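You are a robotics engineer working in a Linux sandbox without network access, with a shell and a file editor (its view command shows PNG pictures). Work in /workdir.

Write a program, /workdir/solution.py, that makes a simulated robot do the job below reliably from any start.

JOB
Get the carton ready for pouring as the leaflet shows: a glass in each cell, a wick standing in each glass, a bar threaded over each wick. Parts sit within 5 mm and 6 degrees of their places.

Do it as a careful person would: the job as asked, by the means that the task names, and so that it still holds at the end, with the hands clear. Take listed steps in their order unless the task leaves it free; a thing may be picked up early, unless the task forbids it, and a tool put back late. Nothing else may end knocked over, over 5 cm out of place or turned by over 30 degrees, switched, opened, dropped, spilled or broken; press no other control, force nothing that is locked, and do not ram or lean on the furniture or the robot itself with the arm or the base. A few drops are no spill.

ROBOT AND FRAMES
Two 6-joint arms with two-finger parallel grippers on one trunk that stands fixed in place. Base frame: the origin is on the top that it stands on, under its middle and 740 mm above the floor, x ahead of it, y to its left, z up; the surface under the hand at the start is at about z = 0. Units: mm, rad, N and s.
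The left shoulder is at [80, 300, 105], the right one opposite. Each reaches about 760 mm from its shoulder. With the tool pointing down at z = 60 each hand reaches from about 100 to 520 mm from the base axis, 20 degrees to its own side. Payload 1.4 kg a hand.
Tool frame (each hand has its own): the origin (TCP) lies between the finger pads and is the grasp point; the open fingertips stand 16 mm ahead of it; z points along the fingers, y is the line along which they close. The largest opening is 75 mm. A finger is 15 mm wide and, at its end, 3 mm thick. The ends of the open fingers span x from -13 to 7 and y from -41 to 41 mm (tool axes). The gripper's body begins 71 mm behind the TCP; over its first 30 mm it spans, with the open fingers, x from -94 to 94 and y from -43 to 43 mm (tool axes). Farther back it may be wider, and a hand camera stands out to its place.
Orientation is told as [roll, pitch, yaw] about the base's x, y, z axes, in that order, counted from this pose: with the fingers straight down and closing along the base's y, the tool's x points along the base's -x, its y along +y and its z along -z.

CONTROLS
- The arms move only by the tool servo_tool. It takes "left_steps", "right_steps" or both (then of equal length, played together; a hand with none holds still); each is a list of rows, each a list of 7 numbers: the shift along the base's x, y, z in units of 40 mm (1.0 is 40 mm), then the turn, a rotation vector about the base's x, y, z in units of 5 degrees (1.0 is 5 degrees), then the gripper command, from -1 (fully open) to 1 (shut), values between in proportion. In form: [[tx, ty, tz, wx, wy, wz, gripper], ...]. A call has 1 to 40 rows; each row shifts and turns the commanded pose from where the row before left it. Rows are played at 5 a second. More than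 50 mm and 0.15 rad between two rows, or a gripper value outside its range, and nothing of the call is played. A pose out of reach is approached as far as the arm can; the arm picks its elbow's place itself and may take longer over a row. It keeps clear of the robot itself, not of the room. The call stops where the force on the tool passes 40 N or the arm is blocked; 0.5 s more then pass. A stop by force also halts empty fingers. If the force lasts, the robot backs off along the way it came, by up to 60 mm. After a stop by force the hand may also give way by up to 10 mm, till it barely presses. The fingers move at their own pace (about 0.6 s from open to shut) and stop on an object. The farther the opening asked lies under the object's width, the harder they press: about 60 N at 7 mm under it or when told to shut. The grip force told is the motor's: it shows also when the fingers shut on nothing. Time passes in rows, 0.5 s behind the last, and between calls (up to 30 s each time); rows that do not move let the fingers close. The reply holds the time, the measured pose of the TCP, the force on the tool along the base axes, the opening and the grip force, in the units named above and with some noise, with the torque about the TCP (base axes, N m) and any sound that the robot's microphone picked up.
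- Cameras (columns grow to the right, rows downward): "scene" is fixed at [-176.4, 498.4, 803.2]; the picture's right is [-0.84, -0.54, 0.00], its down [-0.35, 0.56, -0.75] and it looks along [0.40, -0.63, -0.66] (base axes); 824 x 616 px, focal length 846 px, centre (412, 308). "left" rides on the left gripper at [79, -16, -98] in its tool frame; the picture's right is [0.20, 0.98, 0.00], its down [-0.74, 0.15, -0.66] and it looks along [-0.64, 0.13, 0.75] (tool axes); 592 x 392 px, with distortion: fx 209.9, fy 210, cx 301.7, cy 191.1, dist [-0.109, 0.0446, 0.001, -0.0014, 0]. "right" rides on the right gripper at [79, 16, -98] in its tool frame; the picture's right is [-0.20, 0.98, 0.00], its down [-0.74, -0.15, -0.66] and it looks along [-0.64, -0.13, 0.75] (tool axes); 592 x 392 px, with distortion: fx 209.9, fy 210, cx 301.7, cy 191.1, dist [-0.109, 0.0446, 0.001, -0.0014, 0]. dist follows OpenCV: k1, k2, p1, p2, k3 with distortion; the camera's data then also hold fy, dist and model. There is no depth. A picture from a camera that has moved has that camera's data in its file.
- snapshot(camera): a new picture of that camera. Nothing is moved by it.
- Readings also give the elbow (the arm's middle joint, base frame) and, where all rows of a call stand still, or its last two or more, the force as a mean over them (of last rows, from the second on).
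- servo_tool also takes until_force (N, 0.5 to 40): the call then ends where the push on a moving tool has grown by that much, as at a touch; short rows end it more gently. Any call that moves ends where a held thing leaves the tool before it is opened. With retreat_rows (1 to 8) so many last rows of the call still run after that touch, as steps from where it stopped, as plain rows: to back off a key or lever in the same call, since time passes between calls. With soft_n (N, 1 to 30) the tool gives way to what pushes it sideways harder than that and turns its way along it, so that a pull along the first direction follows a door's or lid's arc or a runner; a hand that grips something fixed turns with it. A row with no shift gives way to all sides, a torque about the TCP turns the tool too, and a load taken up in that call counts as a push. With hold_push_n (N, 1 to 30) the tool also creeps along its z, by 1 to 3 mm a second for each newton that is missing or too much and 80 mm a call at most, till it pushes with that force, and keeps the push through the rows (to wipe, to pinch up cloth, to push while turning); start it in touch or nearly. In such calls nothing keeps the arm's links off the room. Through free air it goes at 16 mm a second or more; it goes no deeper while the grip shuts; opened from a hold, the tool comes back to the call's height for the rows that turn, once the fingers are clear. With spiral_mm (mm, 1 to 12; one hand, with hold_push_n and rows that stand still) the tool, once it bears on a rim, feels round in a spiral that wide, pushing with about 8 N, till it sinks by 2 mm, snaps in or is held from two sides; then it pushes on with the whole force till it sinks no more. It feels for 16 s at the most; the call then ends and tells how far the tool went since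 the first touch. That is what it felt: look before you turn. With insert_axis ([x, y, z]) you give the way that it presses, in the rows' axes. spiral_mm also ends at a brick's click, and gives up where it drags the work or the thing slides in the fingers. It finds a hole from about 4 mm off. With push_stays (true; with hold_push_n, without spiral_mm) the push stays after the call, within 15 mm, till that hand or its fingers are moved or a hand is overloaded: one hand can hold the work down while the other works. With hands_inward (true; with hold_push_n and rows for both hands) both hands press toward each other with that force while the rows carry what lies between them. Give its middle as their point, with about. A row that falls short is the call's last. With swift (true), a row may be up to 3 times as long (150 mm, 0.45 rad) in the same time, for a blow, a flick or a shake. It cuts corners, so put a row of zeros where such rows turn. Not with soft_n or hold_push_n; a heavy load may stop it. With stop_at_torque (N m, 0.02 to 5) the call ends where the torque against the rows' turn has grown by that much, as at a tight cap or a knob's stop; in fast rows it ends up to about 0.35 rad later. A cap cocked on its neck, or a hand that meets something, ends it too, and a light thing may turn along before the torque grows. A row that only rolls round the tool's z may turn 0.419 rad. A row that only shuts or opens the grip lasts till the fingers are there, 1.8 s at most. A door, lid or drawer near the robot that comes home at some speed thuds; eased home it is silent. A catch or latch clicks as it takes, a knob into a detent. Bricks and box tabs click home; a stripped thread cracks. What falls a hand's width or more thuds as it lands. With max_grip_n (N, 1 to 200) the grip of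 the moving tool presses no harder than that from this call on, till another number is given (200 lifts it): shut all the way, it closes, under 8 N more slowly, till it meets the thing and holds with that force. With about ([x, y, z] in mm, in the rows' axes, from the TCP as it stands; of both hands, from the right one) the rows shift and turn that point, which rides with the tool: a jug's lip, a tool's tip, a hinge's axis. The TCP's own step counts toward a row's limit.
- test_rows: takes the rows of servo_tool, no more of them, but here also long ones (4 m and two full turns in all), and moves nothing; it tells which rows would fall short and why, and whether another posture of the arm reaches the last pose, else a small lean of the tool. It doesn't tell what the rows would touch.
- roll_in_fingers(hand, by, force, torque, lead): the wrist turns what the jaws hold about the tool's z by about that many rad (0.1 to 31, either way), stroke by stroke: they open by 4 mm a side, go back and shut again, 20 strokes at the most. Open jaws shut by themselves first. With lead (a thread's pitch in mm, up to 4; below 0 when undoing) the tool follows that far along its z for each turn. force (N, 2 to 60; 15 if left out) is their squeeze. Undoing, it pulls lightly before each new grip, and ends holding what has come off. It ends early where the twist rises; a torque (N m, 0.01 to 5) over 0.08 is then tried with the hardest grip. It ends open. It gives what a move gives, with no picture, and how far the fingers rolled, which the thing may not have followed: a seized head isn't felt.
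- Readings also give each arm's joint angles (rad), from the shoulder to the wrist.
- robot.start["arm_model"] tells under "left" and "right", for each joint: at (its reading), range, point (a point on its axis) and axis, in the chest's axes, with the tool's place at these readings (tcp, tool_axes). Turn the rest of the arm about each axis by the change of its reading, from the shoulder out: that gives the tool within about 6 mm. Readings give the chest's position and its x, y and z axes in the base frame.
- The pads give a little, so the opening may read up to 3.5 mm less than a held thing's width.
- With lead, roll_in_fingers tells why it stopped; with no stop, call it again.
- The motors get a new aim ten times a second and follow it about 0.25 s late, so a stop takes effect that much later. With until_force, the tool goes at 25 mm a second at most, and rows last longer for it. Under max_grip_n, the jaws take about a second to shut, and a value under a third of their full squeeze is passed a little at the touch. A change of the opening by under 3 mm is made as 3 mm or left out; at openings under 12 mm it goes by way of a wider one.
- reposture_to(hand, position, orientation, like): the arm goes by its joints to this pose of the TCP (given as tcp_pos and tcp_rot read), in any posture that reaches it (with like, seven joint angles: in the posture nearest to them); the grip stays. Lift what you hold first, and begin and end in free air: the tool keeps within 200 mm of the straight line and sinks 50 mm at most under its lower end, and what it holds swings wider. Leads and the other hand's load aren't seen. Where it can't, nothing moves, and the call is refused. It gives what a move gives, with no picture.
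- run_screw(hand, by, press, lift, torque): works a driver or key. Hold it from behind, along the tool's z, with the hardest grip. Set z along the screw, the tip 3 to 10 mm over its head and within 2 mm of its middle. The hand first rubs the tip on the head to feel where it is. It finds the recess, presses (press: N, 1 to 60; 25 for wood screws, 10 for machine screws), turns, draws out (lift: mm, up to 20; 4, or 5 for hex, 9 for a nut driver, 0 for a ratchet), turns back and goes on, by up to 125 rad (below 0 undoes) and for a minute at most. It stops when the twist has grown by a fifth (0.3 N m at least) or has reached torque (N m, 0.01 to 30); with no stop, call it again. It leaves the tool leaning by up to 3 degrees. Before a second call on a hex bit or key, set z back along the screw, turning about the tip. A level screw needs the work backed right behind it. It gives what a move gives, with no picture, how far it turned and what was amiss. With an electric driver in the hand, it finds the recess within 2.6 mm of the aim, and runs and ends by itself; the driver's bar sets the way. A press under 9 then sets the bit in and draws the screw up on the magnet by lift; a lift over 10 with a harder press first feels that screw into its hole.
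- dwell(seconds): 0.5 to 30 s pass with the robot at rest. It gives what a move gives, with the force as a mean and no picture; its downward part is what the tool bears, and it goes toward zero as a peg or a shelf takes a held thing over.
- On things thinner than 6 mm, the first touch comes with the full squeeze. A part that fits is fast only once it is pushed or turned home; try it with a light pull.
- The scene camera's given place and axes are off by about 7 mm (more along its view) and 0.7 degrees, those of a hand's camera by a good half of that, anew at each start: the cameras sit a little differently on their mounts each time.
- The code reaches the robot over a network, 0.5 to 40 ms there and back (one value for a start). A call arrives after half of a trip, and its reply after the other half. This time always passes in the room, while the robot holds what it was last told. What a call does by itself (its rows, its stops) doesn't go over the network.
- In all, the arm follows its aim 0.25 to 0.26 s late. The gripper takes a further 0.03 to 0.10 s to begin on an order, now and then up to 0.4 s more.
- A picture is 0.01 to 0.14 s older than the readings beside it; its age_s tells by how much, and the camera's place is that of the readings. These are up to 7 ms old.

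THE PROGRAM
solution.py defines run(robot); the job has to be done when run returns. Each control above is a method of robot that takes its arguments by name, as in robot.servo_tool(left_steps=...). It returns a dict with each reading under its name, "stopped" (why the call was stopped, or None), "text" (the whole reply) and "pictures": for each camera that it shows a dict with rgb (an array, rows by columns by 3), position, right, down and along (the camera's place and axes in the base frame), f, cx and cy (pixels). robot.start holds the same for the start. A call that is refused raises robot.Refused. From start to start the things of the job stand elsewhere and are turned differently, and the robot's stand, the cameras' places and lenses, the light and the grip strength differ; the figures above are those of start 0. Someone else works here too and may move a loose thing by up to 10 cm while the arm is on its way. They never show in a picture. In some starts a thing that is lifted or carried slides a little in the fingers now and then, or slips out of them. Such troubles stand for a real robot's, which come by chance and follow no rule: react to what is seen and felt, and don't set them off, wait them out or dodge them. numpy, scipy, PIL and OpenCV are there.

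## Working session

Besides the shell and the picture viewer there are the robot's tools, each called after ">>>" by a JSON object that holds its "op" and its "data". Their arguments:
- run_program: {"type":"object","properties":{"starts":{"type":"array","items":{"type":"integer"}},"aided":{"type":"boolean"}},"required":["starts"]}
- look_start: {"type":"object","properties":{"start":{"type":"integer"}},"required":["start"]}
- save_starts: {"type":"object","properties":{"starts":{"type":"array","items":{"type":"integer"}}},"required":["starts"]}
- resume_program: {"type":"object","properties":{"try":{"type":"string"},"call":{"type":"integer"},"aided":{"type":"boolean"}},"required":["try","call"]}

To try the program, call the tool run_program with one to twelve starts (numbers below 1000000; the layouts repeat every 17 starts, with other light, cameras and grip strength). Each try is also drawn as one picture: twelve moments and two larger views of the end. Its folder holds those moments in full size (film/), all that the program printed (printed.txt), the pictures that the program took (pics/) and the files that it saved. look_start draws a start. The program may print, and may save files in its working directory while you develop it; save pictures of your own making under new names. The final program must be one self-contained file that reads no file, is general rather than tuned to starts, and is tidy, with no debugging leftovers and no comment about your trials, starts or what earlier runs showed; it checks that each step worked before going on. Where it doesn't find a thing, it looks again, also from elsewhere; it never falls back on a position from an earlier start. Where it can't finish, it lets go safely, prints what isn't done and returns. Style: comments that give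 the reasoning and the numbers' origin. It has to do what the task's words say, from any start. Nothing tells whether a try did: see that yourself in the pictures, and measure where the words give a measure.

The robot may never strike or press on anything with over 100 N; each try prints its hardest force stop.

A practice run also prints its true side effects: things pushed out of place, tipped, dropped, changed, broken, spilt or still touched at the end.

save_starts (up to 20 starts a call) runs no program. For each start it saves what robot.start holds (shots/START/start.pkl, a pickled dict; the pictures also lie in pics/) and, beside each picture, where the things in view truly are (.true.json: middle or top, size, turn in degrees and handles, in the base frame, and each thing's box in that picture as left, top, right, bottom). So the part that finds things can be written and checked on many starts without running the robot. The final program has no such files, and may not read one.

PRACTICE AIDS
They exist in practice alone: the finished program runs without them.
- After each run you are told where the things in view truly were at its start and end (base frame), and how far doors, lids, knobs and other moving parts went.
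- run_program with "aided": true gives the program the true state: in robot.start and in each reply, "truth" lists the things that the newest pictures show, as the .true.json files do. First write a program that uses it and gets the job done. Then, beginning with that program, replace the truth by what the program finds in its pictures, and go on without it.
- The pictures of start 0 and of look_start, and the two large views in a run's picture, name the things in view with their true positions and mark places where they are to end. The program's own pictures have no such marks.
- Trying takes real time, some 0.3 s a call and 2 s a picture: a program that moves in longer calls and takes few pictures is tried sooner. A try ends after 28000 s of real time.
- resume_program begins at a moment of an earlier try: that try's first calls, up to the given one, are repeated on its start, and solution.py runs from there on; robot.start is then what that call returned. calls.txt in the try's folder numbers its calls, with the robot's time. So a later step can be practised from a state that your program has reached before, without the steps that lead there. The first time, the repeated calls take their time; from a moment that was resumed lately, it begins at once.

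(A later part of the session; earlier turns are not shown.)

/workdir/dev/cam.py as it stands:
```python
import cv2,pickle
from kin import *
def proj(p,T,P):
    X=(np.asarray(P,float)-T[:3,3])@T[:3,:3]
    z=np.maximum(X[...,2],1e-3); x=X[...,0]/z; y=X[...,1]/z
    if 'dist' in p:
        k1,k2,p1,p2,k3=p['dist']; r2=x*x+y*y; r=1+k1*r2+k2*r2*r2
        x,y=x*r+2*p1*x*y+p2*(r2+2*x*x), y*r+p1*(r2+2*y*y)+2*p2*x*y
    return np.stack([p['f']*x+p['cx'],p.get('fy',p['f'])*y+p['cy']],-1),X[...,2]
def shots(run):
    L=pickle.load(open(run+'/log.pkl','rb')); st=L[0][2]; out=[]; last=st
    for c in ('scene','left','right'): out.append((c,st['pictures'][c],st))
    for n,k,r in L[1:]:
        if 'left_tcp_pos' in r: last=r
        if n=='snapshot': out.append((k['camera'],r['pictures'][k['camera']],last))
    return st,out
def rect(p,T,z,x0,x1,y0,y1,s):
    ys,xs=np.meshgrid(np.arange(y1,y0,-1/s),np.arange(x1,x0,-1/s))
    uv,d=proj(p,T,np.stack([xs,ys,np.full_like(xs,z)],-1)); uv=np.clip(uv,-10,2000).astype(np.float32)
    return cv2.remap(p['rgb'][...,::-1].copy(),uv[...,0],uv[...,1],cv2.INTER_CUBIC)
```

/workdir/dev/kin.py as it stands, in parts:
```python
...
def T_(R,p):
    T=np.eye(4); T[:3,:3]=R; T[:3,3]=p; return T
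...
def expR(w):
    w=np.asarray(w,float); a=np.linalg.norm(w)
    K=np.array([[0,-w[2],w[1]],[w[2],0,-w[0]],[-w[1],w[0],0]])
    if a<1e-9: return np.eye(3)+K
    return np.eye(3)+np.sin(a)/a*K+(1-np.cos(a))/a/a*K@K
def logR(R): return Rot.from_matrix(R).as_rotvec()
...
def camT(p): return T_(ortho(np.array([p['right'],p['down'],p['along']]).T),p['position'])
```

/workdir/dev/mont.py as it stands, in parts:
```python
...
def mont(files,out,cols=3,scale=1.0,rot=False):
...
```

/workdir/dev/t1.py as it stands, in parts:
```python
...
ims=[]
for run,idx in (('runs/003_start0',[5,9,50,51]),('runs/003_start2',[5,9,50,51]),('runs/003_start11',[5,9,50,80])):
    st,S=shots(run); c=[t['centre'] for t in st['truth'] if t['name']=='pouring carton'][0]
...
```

View /workdir/pics/a.png

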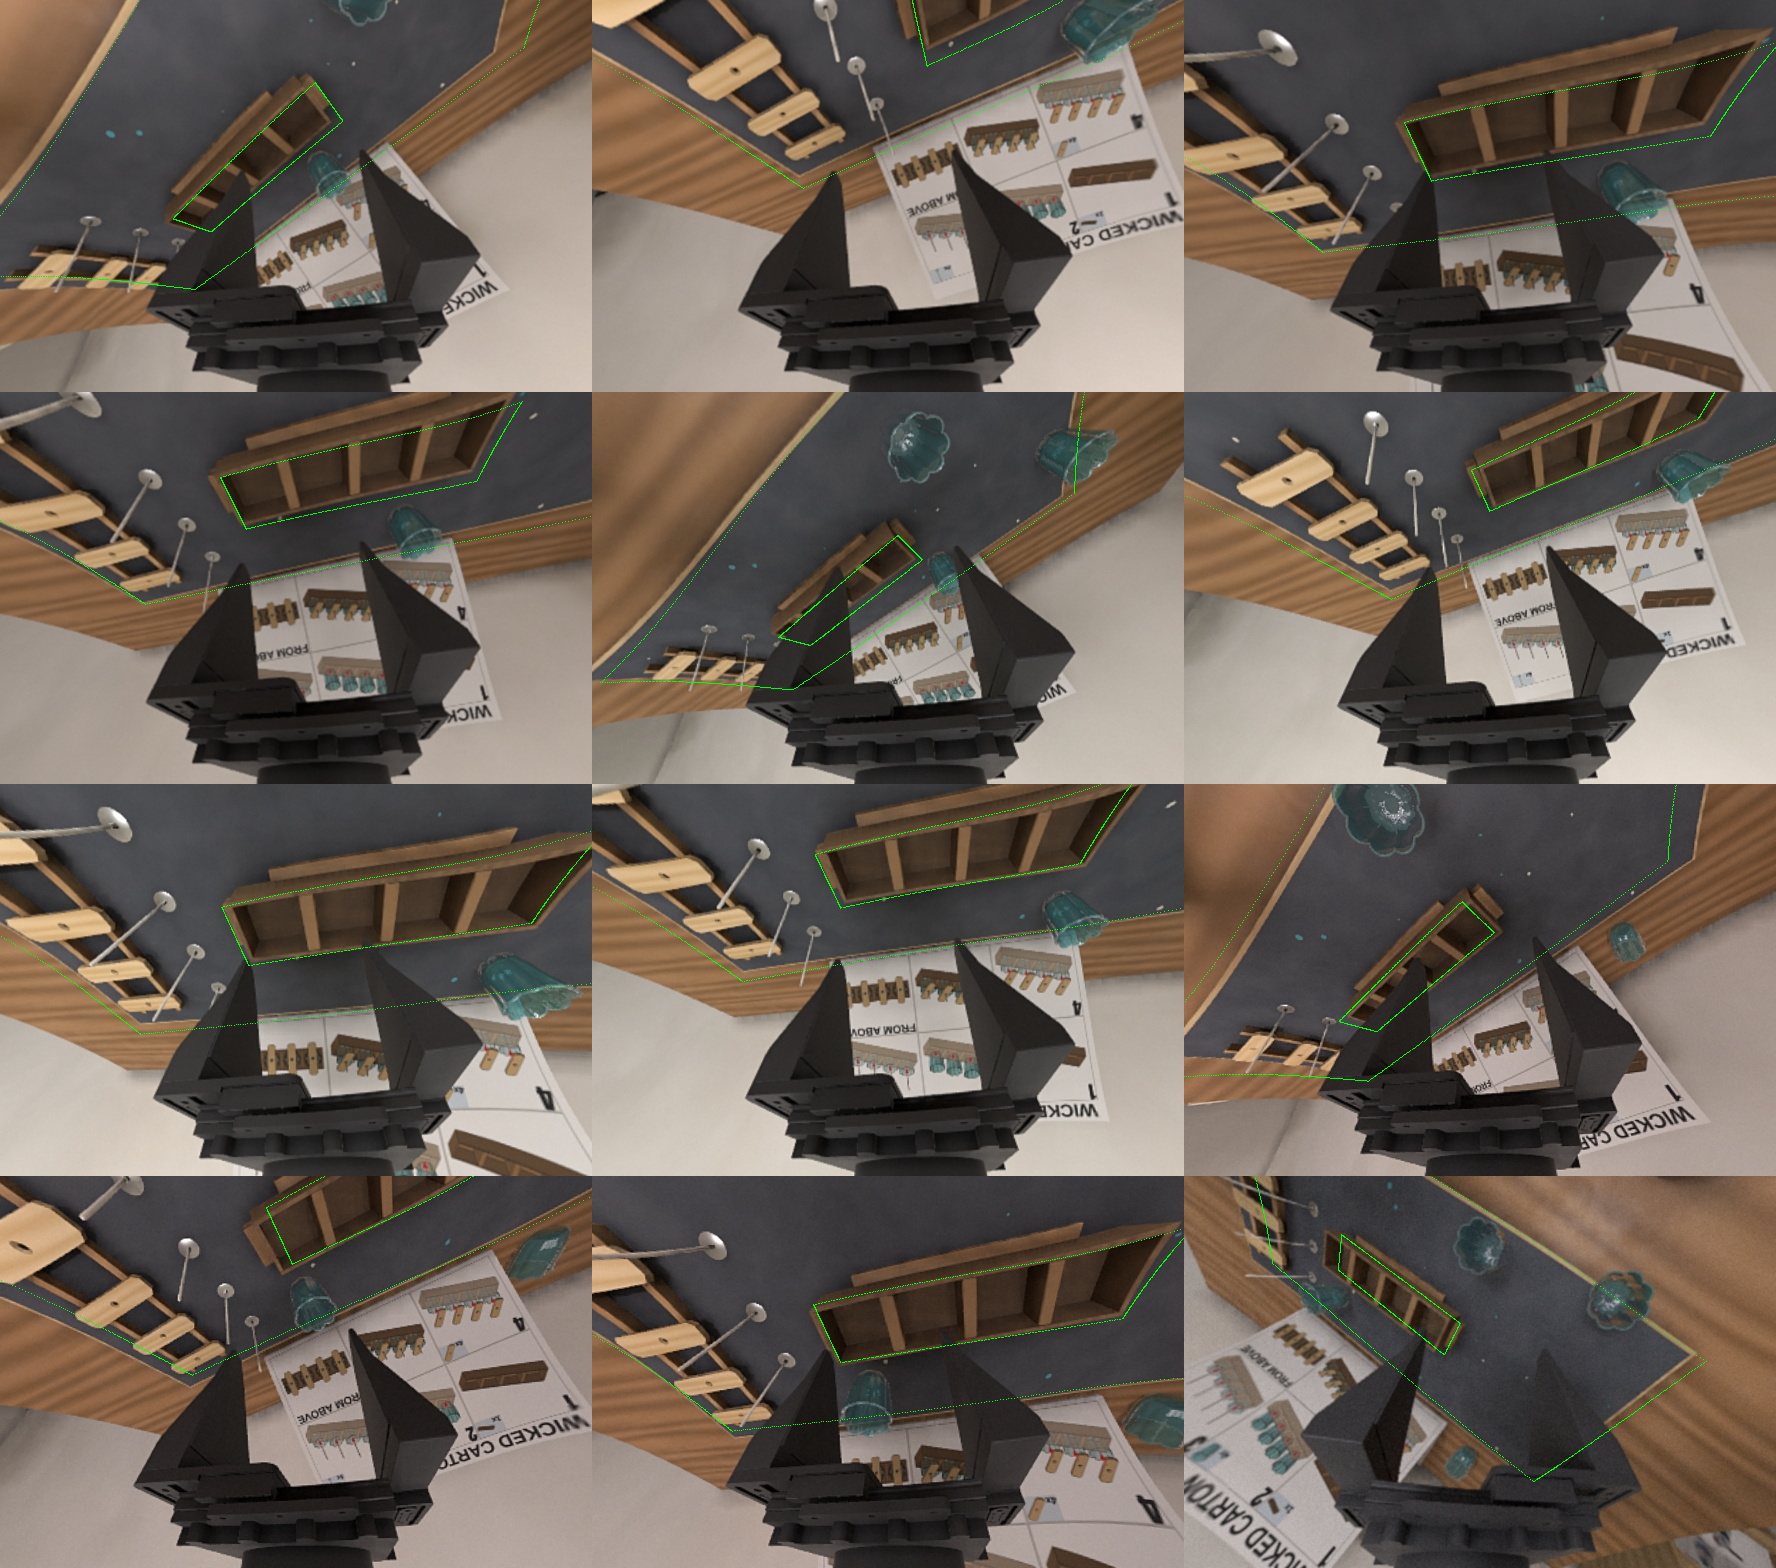

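```bash
cd /workdir; cat > dev/trk0.py <<'EOF'
from cam import *
from scipy import ndimage as ni
GEO=dict(mx=156.,my=376.,cx=29.5,cy=122.5,cz=46.,ix=26.5,iy=119.5,dw=5.5,dp=61.,)
def rect_edges(x0,x1,y0,y1,z,sign=1,step=6,trim=3):
    out=[]
    cs=np.array([[x0,y0,z],[x1,y0,z],[x1,y1,z],[x0,y1,z],[x0,y0,z]],float)
    for a,b in zip(cs,cs[1:]): out.append(seg(a,b,sign,step,trim))
    return out
def seg(a,b,sign,step,trim,n=None):
    a=np.array(a,float);b=np.array(b,float);L=np.linalg.norm(b-a);t=(b-a)/L
    n=n or max(2,int(round(L/step)))
    P=a+np.linspace(trim,L-trim,n)[:,None]*t
    N=np.tile(np.cross([0,0,1],t)*sign,(n,1))   # points toward the high side
    return P,np.tile(t,(n,1)),N
def model(g):
    E=[];names=[]
    def add(nm,l):
        for e in l: E.append(e); names.append(nm)
    def R(x0,x1,y0,y1,z,sign,nx,ny,trim=3):
        cs=np.array([[x0,y0,z],[x1,y0,z],[x1,y1,z],[x0,y1,z],[x0,y0,z]],float)
        return [seg(a,b,sign,0,trim,n) for a,b,n in zip(cs,cs[1:],(nx,ny,nx,ny))]
    add('mat',R(-g['mx'],g['mx'],-g['my'],g['my'],13,-1,50,120))
    add('out',R(-g['cx'],g['cx'],-g['cy'],g['cy'],g['cz'],1,12,50))
    ys=[-g['iy'],-g['dp']-g['dw'],-g['dp']+g['dw'],-g['dw'],g['dw'],g['dp']-g['dw'],g['dp']+g['dw'],g['iy']]
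    for i in range(4): add('in',R(-g['ix'],g['ix'],ys[2*i],ys[2*i+1],g['cz'],-1,10,10))
    P,T,N=[np.concatenate([e[i] for e in E]) for i in range(3)]
    nm=np.concatenate([[n]*len(e[0]) for n,e in zip(names,E)])
    return P,T,N,nm
def gmask(h,shape):
    m=np.zeros(shape,np.uint8)
    for poly in ([(241,172),(147,308),(190,392),(430,392),(480,255),(362,150),(388,300),(258,290)],):
        poly=np.array(poly)
        if h=='left': poly[:,0]=603-poly[:,0]
        cv2.fillPoly(m,[poly],1)
    return cv2.dilate(m,np.ones((29,29),np.uint8))
def prep(p,T):
    rgb=p['rgb'].astype(np.float32); H,W=rgb.shape[:2]
    xs,ys=np.meshgrid(np.linspace(-140,140,40),np.linspace(-360,360,90))
    uv,d=proj(p,T,np.stack([xs,ys,xs*0+13],-1).reshape(-1,3))
    ok=(d>20)&(uv[:,0]>0)&(uv[:,0]<W-1)&(uv[:,1]>0)&(uv[:,1]<H-1)
    c=cv2.blur(rgb,(5,5))[uv[ok,1].astype(int),uv[ok,0].astype(int)]
    k=(abs(c[:,0]-c[:,2])<0.15*(c[:,0]+c[:,2]))&(c.sum(1)>120)&(c.sum(1)<330)
    m=np.median(c[k],0) if k.sum()>10 else np.array([65,65,70.])
    n=rgb/m
    return n,n[...,0]-n[...,2]
def samp(im,uv):
    uv=uv.astype(np.float32); sh=uv.shape[:-1]
    uv=uv.reshape(sh[0],-1,2)
    return cv2.remap(im,uv[...,0],uv[...,1],cv2.INTER_LINEAR,borderMode=cv2.BORDER_REPLICATE).reshape(sh+im.shape[2:])
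def blocked(C,P,boxes):
    D=P-C; out=np.zeros(len(P),bool)
    for lo,hi in boxes:
        a=(np.array(lo)-C)/D; b=(np.array(hi)-C)/D
        t0=np.minimum(a,b).max(1); t1=np.maximum(a,b).min(1)
        out|=(t0<t1)&(t0<1)&(t1>0)
    return out
def setup(p,T,M,mask,boxes):
    P,Tn,N,nm=M; H,W=mask.shape
    uv,d=proj(p,T,P); t=proj(p,T,P+Tn*0.5)[0]-uv; nn=proj(p,T,P+N*0.5)[0]-uv
    t/=np.linalg.norm(t,axis=1)[:,None]+1e-9; n=np.stack([-t[:,1],t[:,0]],1); n*=np.sign((n*nn).sum(1))[:,None]
    ok=(d>25)&(uv[:,0]>4)&(uv[:,0]<W-5)&(uv[:,1]>4)&(uv[:,1]<H-5)
    ok[ok]&=mask[uv[ok,1].astype(int),uv[ok,0].astype(int)]==0
    ok&=~blocked(T[:3,3],P,boxes)
    return uv,t,n,ok
def pert(T,d): return T_(expR(d[3:])@T[:3,:3],T[:3,3]+d[:3])
def jac(p,T,P,n):
    uv=proj(p,T,P)[0]
    return np.stack([((proj(p,pert(T,e*s),P)[0]-uv)*n).sum(1)/s for e,s in zip(np.eye(6),[.01]*3+[1e-4]*3)],1)
def search(D,uv,t,n,R):
    s=np.arange(-R-1,R+1.01,0.5)
    pr=samp(D,uv[:,None,None]+s[None,:,None,None]*n[:,None,None]+np.array([-1.5,0,1.5])[None,None,:,None]*t[:,None,None]).mean(2)
    g=pr[:,4:]-pr[:,:-4]; s=s[2:-2]
    i=np.argmax(g*(1-0.3*(s/R)**2),1); r=np.arange(len(g)); good=(i>0)&(i<len(s)-1); i=np.clip(i,1,len(s)-2)
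    a,b,c=g[r,i-1],g[r,i],g[r,i+1]
    off=s[i]+0.5*np.clip(0.5*(a-c)/np.minimum(a-2*b+c,-1e-6),-1,1)
    return off,np.where(good&(b>0.08),b,0)
def coarse(p,T,n,mask,boxes):
    w=np.clip((n[...,0]-n[...,2])/(n[...,0]+n[...,2]+0.1)/0.3,0,1); w=cv2.GaussianBlur(w-0.5,(0,0),2); w[mask>0]=0
    w=np.pad(w,1)
    P=[];S=[]
    for e,sg in ((rect_edges(-150,150,-370,370,13,step=14),-1),(rect_edges(-163,163,-383,383,10,step=14),1),(rect_edges(-22,22,-116,116,44,step=6),1),(rect_edges(-50,50,-145,145,20,step=8),-1)):
        for a in e: P.append(a[0]); S+=[sg]*len(a[0])
    P=np.concatenate(P); S=np.array(S)
    k=proj(p,T,P)[1]>30; P=P[k]; S=S[k]
    rng=np.random.default_rng(0); sig=np.array([5,5,5,.05,.05,.05]); mu=np.zeros(6); L=np.diag(sig)
    for it in range(7):
        ds=mu+rng.normal(size=(300,6))@L.T
        sc=np.array([ (samp(w,proj(p,pert(T,d),P)[0].clip(-5,1000)[None]+1)[0]*S).sum()-1.0*((d/sig)**2).sum() for d in ds])
        b=ds[np.argsort(-sc)[:30]]; mu=b.mean(0); L=np.linalg.cholesky(np.cov(b.T)+0.3*L@L.T*0.5)
    return pert(T,mu)
def refine(p,T0,D,M,mask,boxes,Rs=(8,5,3,2,2),sig=np.array([8,8,8,.08,.08,.08])):
    T=T0.copy(); tot=np.zeros(6)
    for R in Rs:
        uv,t,n,ok=setup(p,T,M,mask,boxes)
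        if R>2.5: ok&=M[3]!='in'
        if ok.sum()<10: return None
        off,st=search(D,uv[ok],t[ok],n[ok],R); J=jac(p,T,M[0][ok],n[ok]); d=np.zeros(6)
        for c in (R,R/2,R/4,max(R/6,0.5)):
            w=np.clip(st/0.3,0,1)/(1+((off-J@d)/c)**2)**2
            Hh=J.T@(w[:,None]*J); d=np.linalg.solve(Hh+np.diag(1/sig**2),J.T@(w*off)-tot/sig**2)
        T=pert(T,d); tot+=d
    return dict(T=T,H=Hh,w=w,res=off-J@d,idx=np.where(ok)[0],tgt=uv[ok]+off[:,None]*n[ok],n=n[ok])
def boxes_of(st):
    c=[t['centre'] for t in st['truth'] if t['name']=='pouring carton'][0]; c=np.array([c[0],c[1],0.]); B=[((-29,-122,13),(29,122,45.5))]
    for t in st['truth']:
        x=np.array(t['centre'])-c
        if t['name']=='petal glass': B.append((x-[26,26,30],x+[26,26,31]))
        if t['name']=='centring bar': B.append((x-[13,46,15],x+[13,46,4]))
    return c,B
EOF
cat > dev/t2.py <<'EOF'
import sys; sys.path.insert(0,'dev')
from trk0 import *; from mont import mont
run=sys.argv[1]; st,S=shots(run); c,B=boxes_of(st); M=model(GEO); out=[]; ims=[]
for i,(h,p,r) in enumerate(S):
    if h=='scene' or i<3: continue
    T=camT(p); T[:3,3]-=c; n,D=prep(p,T); mask=gmask(h,D.shape)
    T1=coarse(p,T,n,mask,B); f=refine(p,T1,D,M,mask,B)
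    if f is None: continue
    f.update(i=i,h=h,T0=T); out.append(f)
    print(i,h,len(f['w']),'%.2f %.2f'%(f['w'].mean(),np.sqrt((f['w']*f['res']**2).sum()/f['w'].sum())),np.round(f['T'][:3,3]-T[:3,3],1),np.round(np.degrees(logR(f['T'][:3,:3]@T[:3,:3].T)),2))
pickle.dump(out,open(run+'/fit0.pkl','wb'))
EOF
export OMP_NUM_THREADS=1; time python3 dev/t2.py runs/003_start0 | head -100 | awk 'NR%2==0'
```

```text
4 right 255 0.52 0.17 [-7.3 -0.6  1.6] [ 2.06 -1.94  0.13]
6 right 302 0.48 0.21 [-5.5 -3.5 -2.7] [-0.24 -3.32 -1.42]
8 right 115 0.86 0.13 [-4.5 -2.3  2.9] [ 1.29 -2.97 -0.82]
10 right 251 0.46 0.20 [-8.9 -1.7 -1. ] [ 1.74 -2.83 -0.01]
12 right 201 0.52 0.18 [-4.2 -2.5 -2. ] [ 0.73 -3.1   0.22]
14 right 377 0.46 0.20 [-10.7   6.2  -3.7] [ 2.89 -1.21 -0.73]
16 right 176 0.61 0.16 [-3.6 -3.8 -1.5] [ 1.25 -3.06 -0.41]
18 right 101 0.81 0.14 [-6.3 -6.1  1.4] [-0.8  -3.05  0.01]
20 right 213 0.62 0.15 [-7.4  1.   6.5] [ 1.73 -2.88  1.28]
22 right 209 0.39 0.22 [-9.5  4.6  3.6] [-0.92 -3.39  0.34]
24 right 370 0.43 0.22 [-7.2 -0.3 -6. ] [ 1.94 -3.46 -0.6 ]
26 right 320 0.36 0.24 [-13.6   5.3  -1.3] [ 2.   -1.33 -1.3 ]
28 right 369 0.37 0.25 [-6.5  0.4 -2.3] [ 2.19 -2.37  0.42]
30 right 244 0.47 0.20 [-8.3  1.2 -0.9] [ 2.4  -1.08 -0.88]
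32 right 98 0.93 0.09 [-9.5 -7.6  3.6] [-1.71 -2.15 -0.63]
34 right 156 0.59 0.19 [-7.4 -8.7 -0.9] [-0.6  -2.93 -0.45]
36 right 238 0.46 0.18 [-7.4  2.6  0. ] [-0.1  -3.91  0.95]
38 right 343 0.53 0.16 [-9.1  0.3  5.5] [ 1.5  -2.73  0.3 ]
40 right 95 0.76 0.13 [-5.5  0.4  3.3] [ 1.51 -2.46 -0.46]
42 right 248 0.47 0.19 [-11.5   1.   -4.7] [ 2.48 -4.41 -0.95]
44 right 318 0.46 0.18 [-8.3 -2.1  2.8] [ 1.06 -3.54  0.19]
46 right 410 0.46 0.20 [-6.4  3.9 -3.3] [ 1.81 -3.26 -1.04]
48 right 165 0.82 0.09 [-6.2  2.9 -3.2] [ 0.26 -3.81 -1.69]
50 right 329 0.33 0.27 [-5.1  0.7 -4. ] [ 1.59 -3.43 -1.  ]
52 right 407 0.47 0.21 [-6.4 -1.5 -3.5] [ 1.59 -3.17  0.  ]
54 right 402 0.46 0.21 [-5.4  1.6 -4.3] [ 1.57 -2.76 -0.57]
56 right 311 0.27 0.25 [-5.8 -5.5 -5.7] [ 2.73 -3.52 -0.39]
58 right 249 0.58 0.15 [-10.2   3.5  -1.3] [ 2.52 -0.95 -1.57]
60 right 244 0.58 0.16 [-8.4  3.3 -0.2] [ 2.21 -1.08 -0.5 ]
62 right 285 0.47 0.19 [-8.3  3.3 -0.9] [ 2.29 -2.19 -0.67]
64 right 310 0.44 0.20 [-9.9 -0.7  5.5] [ 0.85 -3.09  0.41]
66 right 308 0.41 0.17 [-13.6  -0.7   3.3] [ 0.8  -3.76 -0.61]
68 left 364 0.44 0.20 [-6.9  6.8  0.2] [1.03 0.67 2.7 ]
70 left 379 0.55 0.18 [-1.7 10.7  0.9] [1.78 0.42 1.03]
72 left 314 0.59 0.16 [-5.2  9.   2.5] [1.16 1.18 2.31]
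74 left 403 0.42 0.21 [-7.6  7.3 -0.8] [1.11 1.25 2.89]
76 left 55 0.95 0.08 [-0.8  2.9  1.6] [0.3  2.56 1.07]
78 left 295 0.55 0.16 [-7.4 10.5 -0.5] [0.64 1.96 0.1 ]
80 left 395 0.54 0.18 [ 3.3  4.8 -1. ] [3.2  2.01 2.46]
82 left 344 0.44 0.21 [-2.2  9.2  3.4] [1.19 0.7  2.43]
84 left 288 0.58 0.18 [-3.5  7.2  4.9] [1.82 2.17 2.96]
86 left 247 0.59 0.20 [-8.7  7.7 -1.2] [-0.34  2.03  2.44]
88 left 73 0.94 0.09 [0.  4.8 2.4] [0.04 2.9  0.66]
90 left 322 0.41 0.20 [-2.8  9.3  0.1] [2.   0.98 2.55]
92 left 343 0.18 0.22 [ 5.1  4.4 25.2] [0.88 4.33 2.66]
real	0m12.231s
user	0m12.047s
sys	0m0.113s
```

```bash
cd /workdir; cat > dev/t3.py <<'EOF'
import sys; sys.path.insert(0,'dev')
from trk0 import *; from mont import mont
from scipy.optimize import least_squares
run='runs/003_start2'; st,S=shots(run); c,B=boxes_of(st); F=[f for f in pickle.load(open(run+'/fit0.pkl','rb')) if len(f['w'])>280 and f['w'].mean()>0.3]
g=dict(GEO); keys=['mx','my','ix','iy','dw','dp']
for it in range(6):
    M=model(g); dM=[(model({**g,k:g[k]+.01})[0]-M[0])/.01 for k in keys]; A=0;b=0
    for f in F:
        h,p,r=S[f['i']]; n,D=prep(p,f['T']); f.update(refine(p,f['T'],D,M,gmask(h,D.shape),B,Rs=(3,2.5,2.5) if it<3 else (2,2)))
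        P=M[0][f['idx']]; J=jac(p,f['T'],P,f['n']); uv=proj(p,f['T'],P)[0]
        G=np.stack([((proj(p,f['T'],P+.01*d[f['idx']])[0]-uv)*f['n']).sum(1)/.01 for d in dM],1)
        w=1/(1+(f['res']/(1.0 if it<4 else 0.5))**2)*(f['w']>0); W=w[:,None]
        G2=G-J@np.linalg.solve(J.T@(W*J),J.T@(W*G)); A=A+G2.T@(W*G2); b=b+G2.T@(w*f['res'])
    d=np.linalg.solve(A,b)
    for k,x in zip(keys,d): g[k]+=x*1.3
    print({k:round(g[k],2) for k in keys},np.mean([f['w'].mean() for f in F]))
def avg(z,x0,x1,y0,y1,s):
    acc=[]
    for f in F:
        h,p,r=S[f['i']]; im=rect(p,f['T'],z,x0,x1,y0,y1,s).astype(float)
        q=dict(p); q['rgb']=np.repeat(255-gmask(h,(392,592))[...,None]*255,3,2); m=rect(q,f['T'],z,x0,x1,y0,y1,s)/255.
        ys,xs=np.meshgrid(np.arange(y1,y0,-1/s),np.arange(x1,x0,-1/s)); d=np.linalg.norm(np.stack([xs,ys,xs*0+z],-1)-f['T'][:3,3],axis=-1)
        w=m*(200/d[...,None])**4; acc.append((im*w,w))
    im=(1.5*sum(a[0] for a in acc)/(1e-9+sum(a[1] for a in acc))).clip(0,255).astype(np.uint8)
    for y in np.arange(np.ceil(y0/10)*10,y1,10):
        u=int((y1-y)*s); cv2.line(im,(u,0),(u,6),(0,255,0))
        if y%20==0: cv2.putText(im,'%d'%y,(u-10,20),0,0.35,(0,255,0))
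    for x in np.arange(np.ceil(x0/10)*10,x1,10):
        v=int((x1-x)*s); cv2.line(im,(0,v),(6,v),(0,255,0)); cv2.putText(im,'%d'%x,(8,v+4),0,0.35,(0,255,0))
    return im
mont([avg(46,-50,50,-150,150,5),avg(27,-50,50,-150,150,5),avg(25,-170,170,-400,-170,2.5)],'pics/a.png',1)
pickle.dump(F,open(run+'/fit1.pkl','wb'))
EOF
export OMP_NUM_THREADS=1; python3 dev/t2.py runs/003_start2 >/dev/null; python3 dev/t3.py
```

```text
{'mx': np.float64(153.38), 'my': np.float64(372.4), 'ix': np.float64(25.03), 'iy': np.float64(117.18), 'dw': np.float64(5.1), 'dp': np.float64(61.64)} 0.4474392877468764
{'mx': np.float64(153.57), 'my': np.float64(372.77), 'ix': np.float64(25.13), 'iy': np.float64(117.45), 'dw': np.float64(5.18), 'dp': np.float64(61.43)} 0.5227585850411709
{'mx': np.float64(153.59), 'my': np.float64(372.74), 'ix': np.float64(25.12), 'iy': np.float64(117.46), 'dw': np.float64(5.16), 'dp': np.float64(61.46)} 0.5343016676291517
{'mx': np.float64(153.61), 'my': np.float64(372.78), 'ix': np.float64(25.13), 'iy': np.float64(117.48), 'dw': np.float64(5.17), 'dp': np.float64(61.47)} 0.5356200840373191
{'mx': np.float64(153.61), 'my': np.float64(372.67), 'ix': np.float64(25.16), 'iy': np.float64(117.46), 'dw': np.float64(5.16), 'dp': np.float64(61.46)} 0.5362480518616898
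{'mx': np.float64(153.6), 'my': np.float64(372.63), 'ix': np.float64(25.16), 'iy': np.float64(117.45), 'dw': np.float64(5.16), 'dp': np.float64(61.45)} 0.53723123737471
```

View /workdir/pics/a.png

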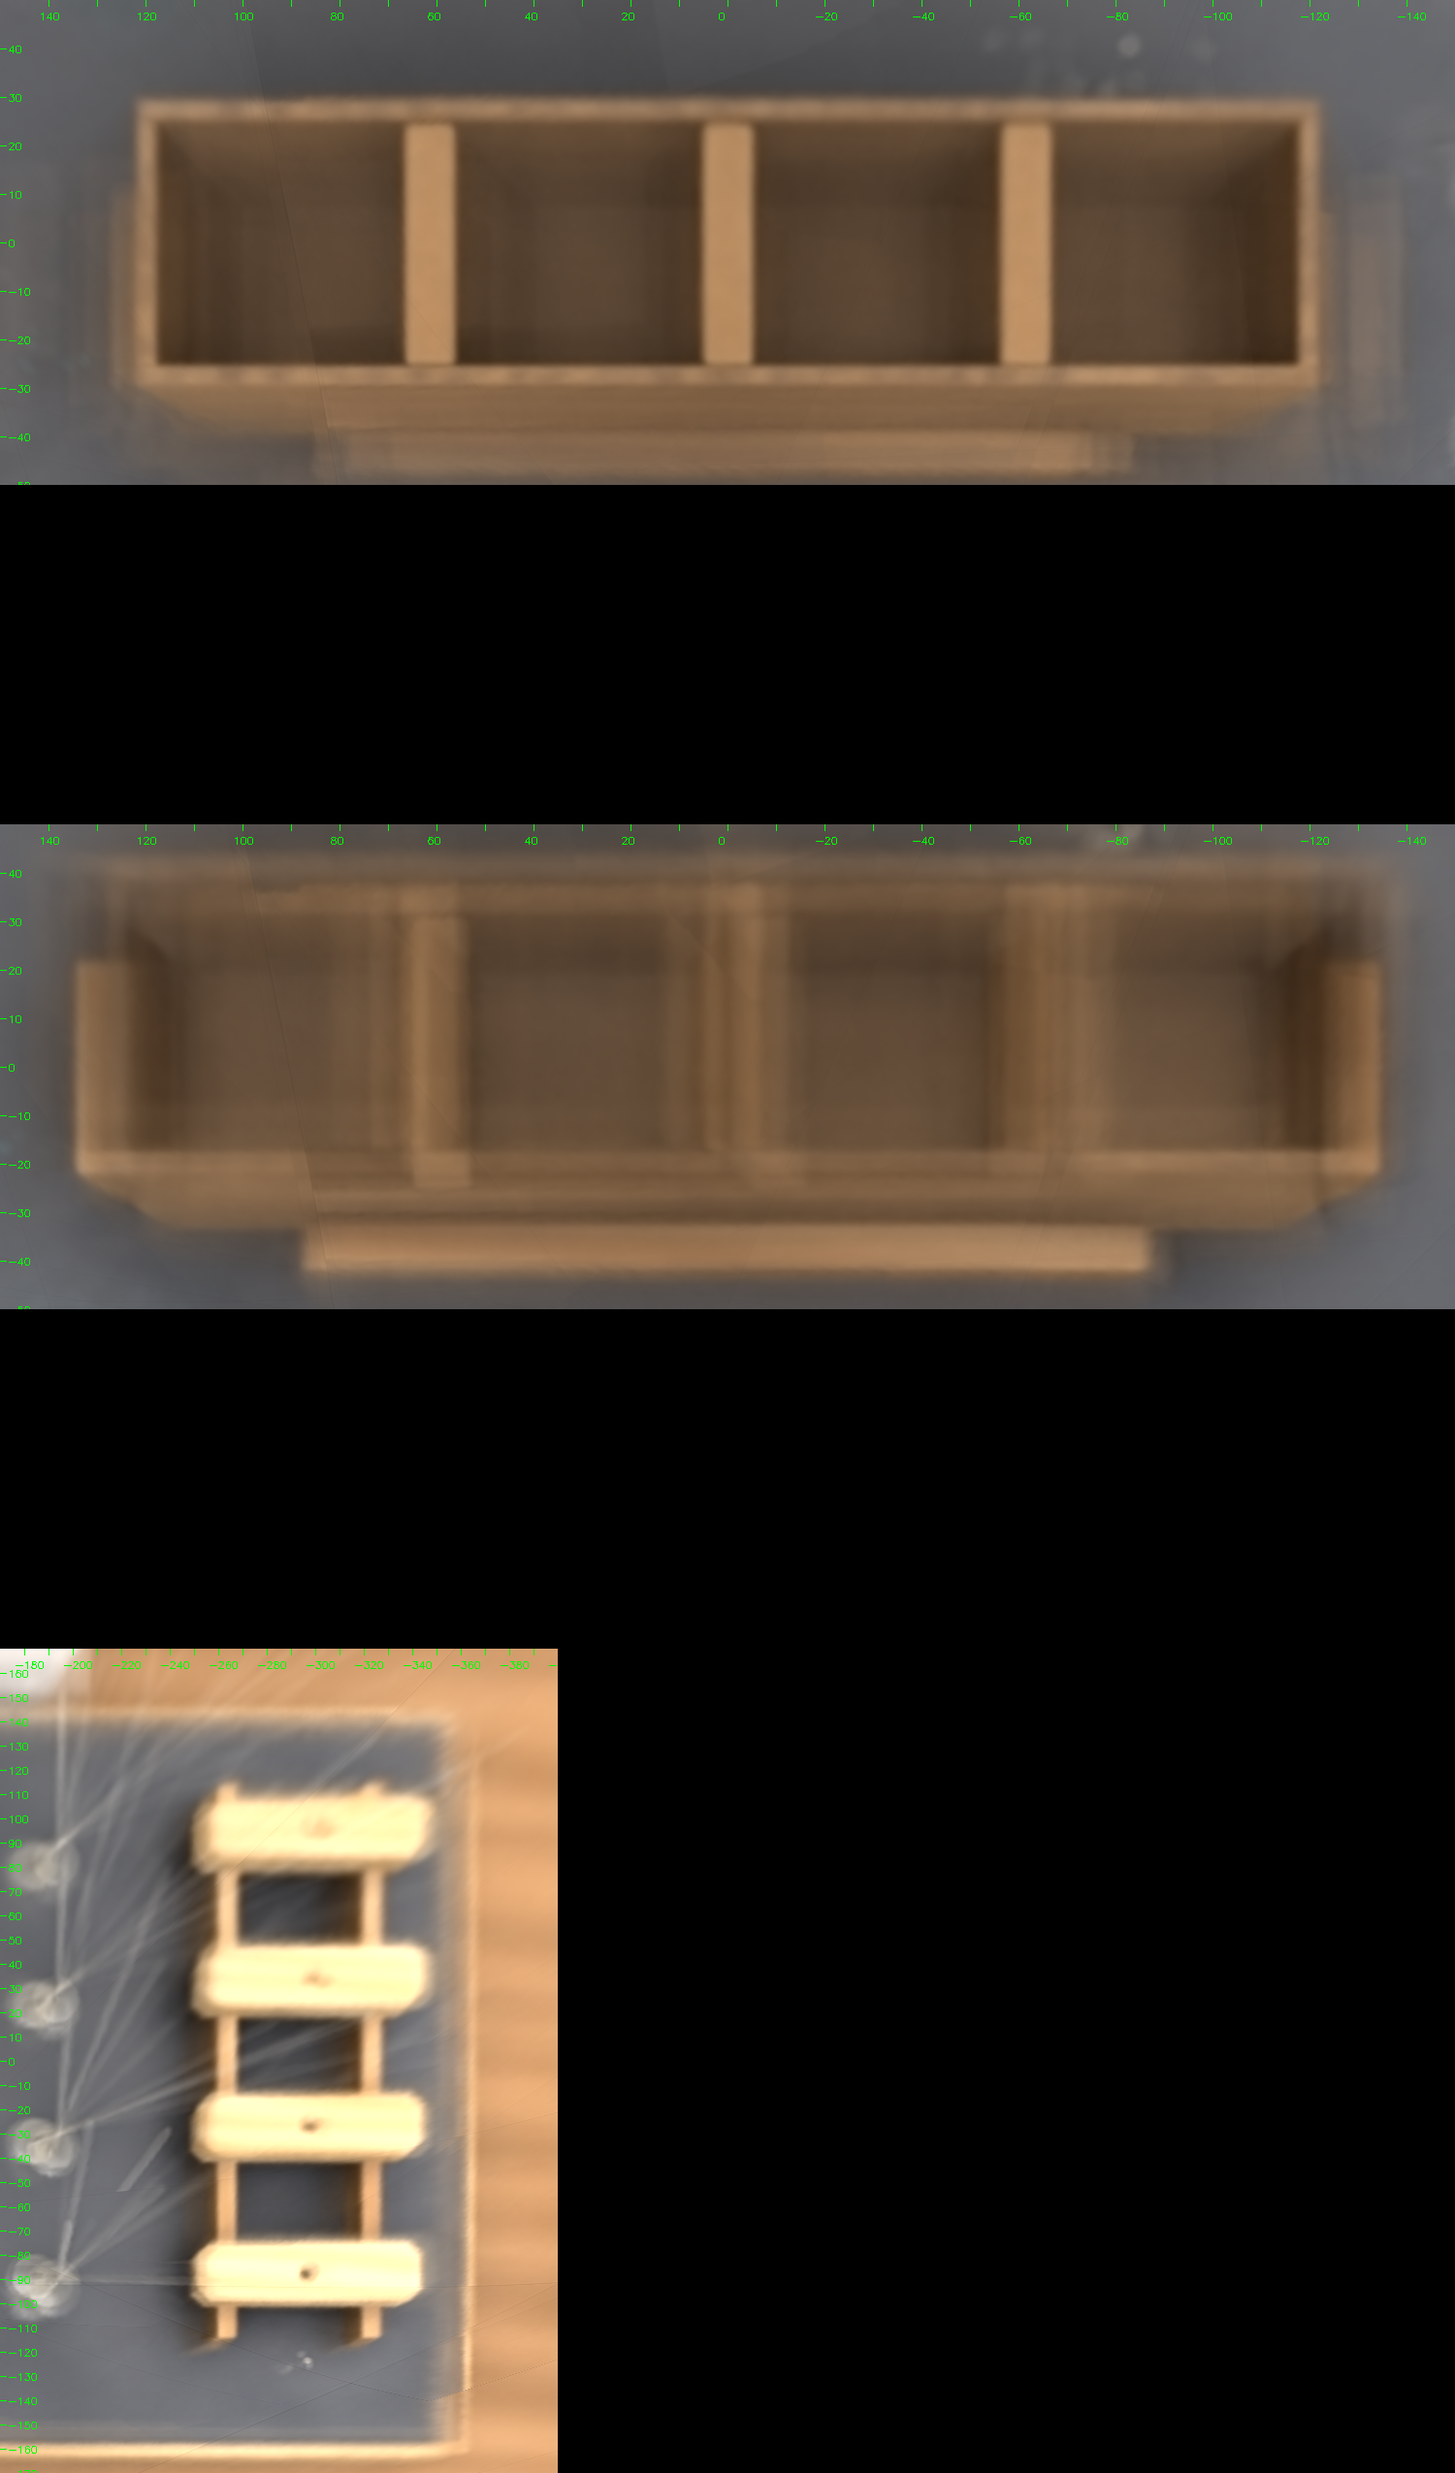

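```bash
cd /workdir; cat > dev/t4.py <<'EOF'
import sys; sys.path.insert(0,'dev')
from trk0 import *
import trk0
def model(g):
    E=[];names=[]
    def add(nm,l):
        for e in l: E.append(e); names.append(nm)
    def R(x0,x1,y0,y1,z,sign,nx,ny,trim=3):
        cs=np.array([[x0,y0,z],[x1,y0,z],[x1,y1,z],[x0,y1,z],[x0,y0,z]],float)
        return [seg(a,b,sign,0,trim,n) for a,b,n in zip(cs,cs[1:],(nx,ny,nx,ny))]
    add('mat',R(-g['mx'],g['mx'],-g['my'],g['my'],g['mz'],-1,50,120))
    add('out',R(-g['cx'],g['cx'],-g['cy'],g['cy'],g['cz'],1,12,50))
    ys=[-g['iy'],-g['dp']-g['dw'],-g['dp']+g['dw'],-g['dw'],g['dw'],g['dp']-g['dw'],g['dp']+g['dw'],g['iy']]
    for i in range(4):
        r=R(-g['ix'],g['ix'],ys[2*i],ys[2*i+1],g['cz'],-1,10,10)
        if i>0: r[0][0][:,2]=g['dz']
        if i<3: r[2][0][:,2]=g['dz']
        add('in',r)
    for s in (-1,1):
        add('in',R(-g['rx'],g['rx'],g['ry']+s*g['rd']-g['rw'],g['ry']+s*g['rd']+g['rw'],g['rz'],1,50,2,2))
        add('in',[seg([s*g['sx'],-s*85,g['sz']],[s*g['sx'],s*85,g['sz']],1,0,2,30), seg([s*22,s*g['ey'],g['ez']],[-s*22,s*g['ey'],g['ez']],1,0,2,10)])
    for x in (-90,-30,30,90): 
        r=R(x-g['bw'],x+g['bw'],-295-g['bl'],-295+g['bl'],31,1,3,16,8)
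        add('bar',r)
    P,T,N=[np.concatenate([e[i] for e in E]) for i in range(3)]
    nm=np.concatenate([[n]*len(e[0]) for n,e in zip(names,E)])
    return P,T,N,nm
g=dict(mx=155.,my=375.,mz=13.,cx=29.5,cy=122.5,cz=46.,ix=25.5,iy=118.5,dw=5.5,dp=62.,dz=46.,rx=115.,ry=-295.,rd=30.,rw=4.,rz=25.,sx=41.,sz=25.,ey=135.,ez=27.,bw=12.,bl=45.)
if __name__=='__main__':
  keys=[k for k in g if k not in ('cz',)]
  for run in sys.argv[1:]:
    st,S=shots(run); c,B=boxes_of(st); B=[(lo,hi) if hi[2]!=32 else (np.array(lo)+[1.5,1.5,12],np.array(hi)-[1.5,1.5,1.5]) for lo,hi in B]
    F=[f for f in pickle.load(open(run+'/fit0.pkl','rb')) if len(f['w'])>200 and f['w'].mean()>0.3]; gg=dict(g)
    for it in range(6):
        M=model(gg); dM=[(model({**gg,k:gg[k]+.01})[0]-M[0])/.01 for k in keys]; A=np.eye(len(keys)+2)*0.01;b=0
        for f in F:
            h,p,r=S[f['i']]; n,D=prep(p,f['T']); f.update(refine(p,f['T'],D,M,gmask(h,D.shape),B,Rs=(3,2.5,2.5) if it<2 else (2,2)))
            P=M[0][f['idx']]; J=jac(p,f['T'],P,f['n']); uv=proj(p,f['T'],P)[0]
            G=np.stack([((proj(p,f['T'],P+.01*d[f['idx']])[0]-uv)*f['n']).sum(1)/.01 for d in dM]+[np.ones(len(P)),((uv-[p['cx'],p['cy']])*f['n']).sum(1)/p['f']],1)
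            w=1/(1+(f['res']/(1.0 if it<3 else 0.5))**2)*(f['w']>0); W=w[:,None]
            G2=G-J@np.linalg.solve(J.T@(W*J),J.T@(W*G)); A=A+G2.T@(W*G2); b=b+G2.T@(w*f['res'])
        d=np.linalg.solve(A,b)
        for k,x in zip(keys,d): gg[k]+=x
    print(' '.join('%s=%.2f'%(k,gg[k]) for k in keys),'bias %.2f df %.2f'%tuple(d[-2:]),np.mean([f['w'].mean() for f in F]))
EOF
export OMP_NUM_THREADS=1; python3 dev/t2.py runs/003_start9 >/dev/null & python3 dev/t2.py runs/003_start11 >/dev/null; wait; python3 dev/t4.py runs/003_start{0,2} & python3 dev/t4.py runs/003_start{9,11}; wait
```

```text
mx=155.21 my=376.05 mz=13.27 cx=29.37 cy=122.48 ix=25.82 iy=118.92 dw=4.83 dp=62.01 dz=45.65 rx=114.32 ry=-295.86 rd=30.08 rw=3.66 rz=24.49 sx=40.62 sz=19.68 ey=135.35 ez=26.86 bw=12.08 bl=44.23 bias -0.37 df 0.47 0.41852052206428086
mx=155.31 my=376.32 mz=12.81 cx=29.37 cy=122.41 ix=25.79 iy=118.82 dw=4.83 dp=61.99 dz=45.67 rx=114.80 ry=-295.94 rd=30.13 rw=3.64 rz=24.27 sx=40.44 sz=20.38 ey=135.40 ez=26.58 bw=12.05 bl=44.51 bias -0.32 df 0.47 0.4296808770301183
mx=155.10 my=375.35 mz=13.01 cx=29.26 cy=122.22 ix=25.81 iy=118.74 dw=4.76 dp=61.94 dz=45.62 rx=114.41 ry=-295.29 rd=30.01 rw=3.57 rz=24.44 sx=40.58 sz=19.32 ey=135.22 ez=26.55 bw=11.89 bl=44.69 bias -0.29 df 0.34 0.4448461125330763
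mx=155.31 my=376.00 mz=13.34 cx=29.24 cy=122.32 ix=25.92 iy=118.99 dw=4.71 dp=62.01 dz=45.68 rx=113.76 ry=-295.75 rd=30.11 rw=3.43 rz=24.52 sx=40.53 sz=20.27 ey=135.17 ez=27.03 bw=11.82 bl=44.26 bias -0.39 df 0.58 0.4033267394314265
```

```bash
cd /workdir; sed -i 's/    return n,n\[...,0\]-n\[...,2\]/    return n,(n[...,0]**GAM-n[...,2]**GAM)\/GAM/; s/^GEO=/import os\nGAM=float(os.environ.get("GAM",1))\nGEO=/' dev/trk0.py; export OMP_NUM_THREADS=1; for G in 2.2; do GAM=$G python3 dev/t4.py runs/003_start{0,2} & GAM=$G python3 dev/t4.py runs/003_start{9,11}; wait; done
python3 - <<'EOF'
import cv2,numpy as np
np.set_printoptions(linewidth=200)
for s in (0,2,9,11):
    im=cv2.imread(f'/workdir/shots/{s}/pics/000_right.png')
    print(im[300,120:170:1,1][::1].tolist()[10:45])
EOF
```

```text
mx=155.08 my=375.61 mz=12.98 cx=29.21 cy=122.17 ix=25.81 iy=118.84 dw=4.65 dp=61.95 dz=45.61 rx=114.17 ry=-295.36 rd=30.03 rw=3.20 rz=24.47 sx=40.10 sz=20.31 ey=134.98 ez=26.83 bw=11.65 bl=44.22 bias -0.22 df 0.38 0.5923614574335446
mx=155.15 my=375.74 mz=12.81 cx=29.25 cy=122.15 ix=25.80 iy=118.85 dw=4.67 dp=61.96 dz=45.60 rx=114.35 ry=-295.50 rd=30.06 rw=3.19 rz=24.32 sx=40.05 sz=20.39 ey=135.01 ez=26.87 bw=11.63 bl=44.34 bias -0.19 df 0.36 0.6005701484899494
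mx=155.18 my=375.40 mz=12.97 cx=29.26 cy=122.13 ix=25.81 iy=118.80 dw=4.63 dp=61.96 dz=45.62 rx=114.00 ry=-295.15 rd=30.01 rw=3.26 rz=24.55 sx=40.13 sz=20.37 ey=135.03 ez=26.67 bw=11.61 bl=44.44 bias -0.17 df 0.28 0.6321877523114896
mx=155.10 my=375.58 mz=12.89 cx=29.14 cy=122.08 ix=25.84 iy=118.84 dw=4.65 dp=61.95 dz=45.61 rx=114.16 ry=-295.13 rd=30.03 rw=3.17 rz=24.63 sx=40.06 sz=20.45 ey=134.92 ez=26.90 bw=11.62 bl=44.32 bias -0.21 df 0.40 0.6104920618793523
[151, 151, 151, 152, 151, 151, 152, 151, 152, 151, 152, 153, 153, 153, 153, 152, 152, 155, 153, 137, 92, 57, 46, 46, 47, 46, 46, 47, 47, 48, 48, 47, 46, 46, 46]
[199, 199, 198, 200, 199, 200, 199, 199, 198, 198, 198, 198, 198, 197, 196, 195, 195, 195, 195, 195, 194, 196, 195, 195, 197, 199, 200, 202, 199, 126, 79, 63, 64, 67, 68]
[149, 148, 147, 146, 146, 149, 149, 147, 149, 148, 150, 150, 147, 152, 148, 148, 152, 150, 150, 149, 152, 127, 81, 37, 34, 40, 43, 41, 45, 43, 45, 38, 39, 42, 41]
[166, 166, 168, 166, 165, 169, 172, 167, 91, 59, 52, 55, 55, 56, 58, 57, 55, 56, 56, 56, 56, 55, 55, 56, 58, 59, 57, 58, 56, 59, 60, 59, 57, 55, 56]
```

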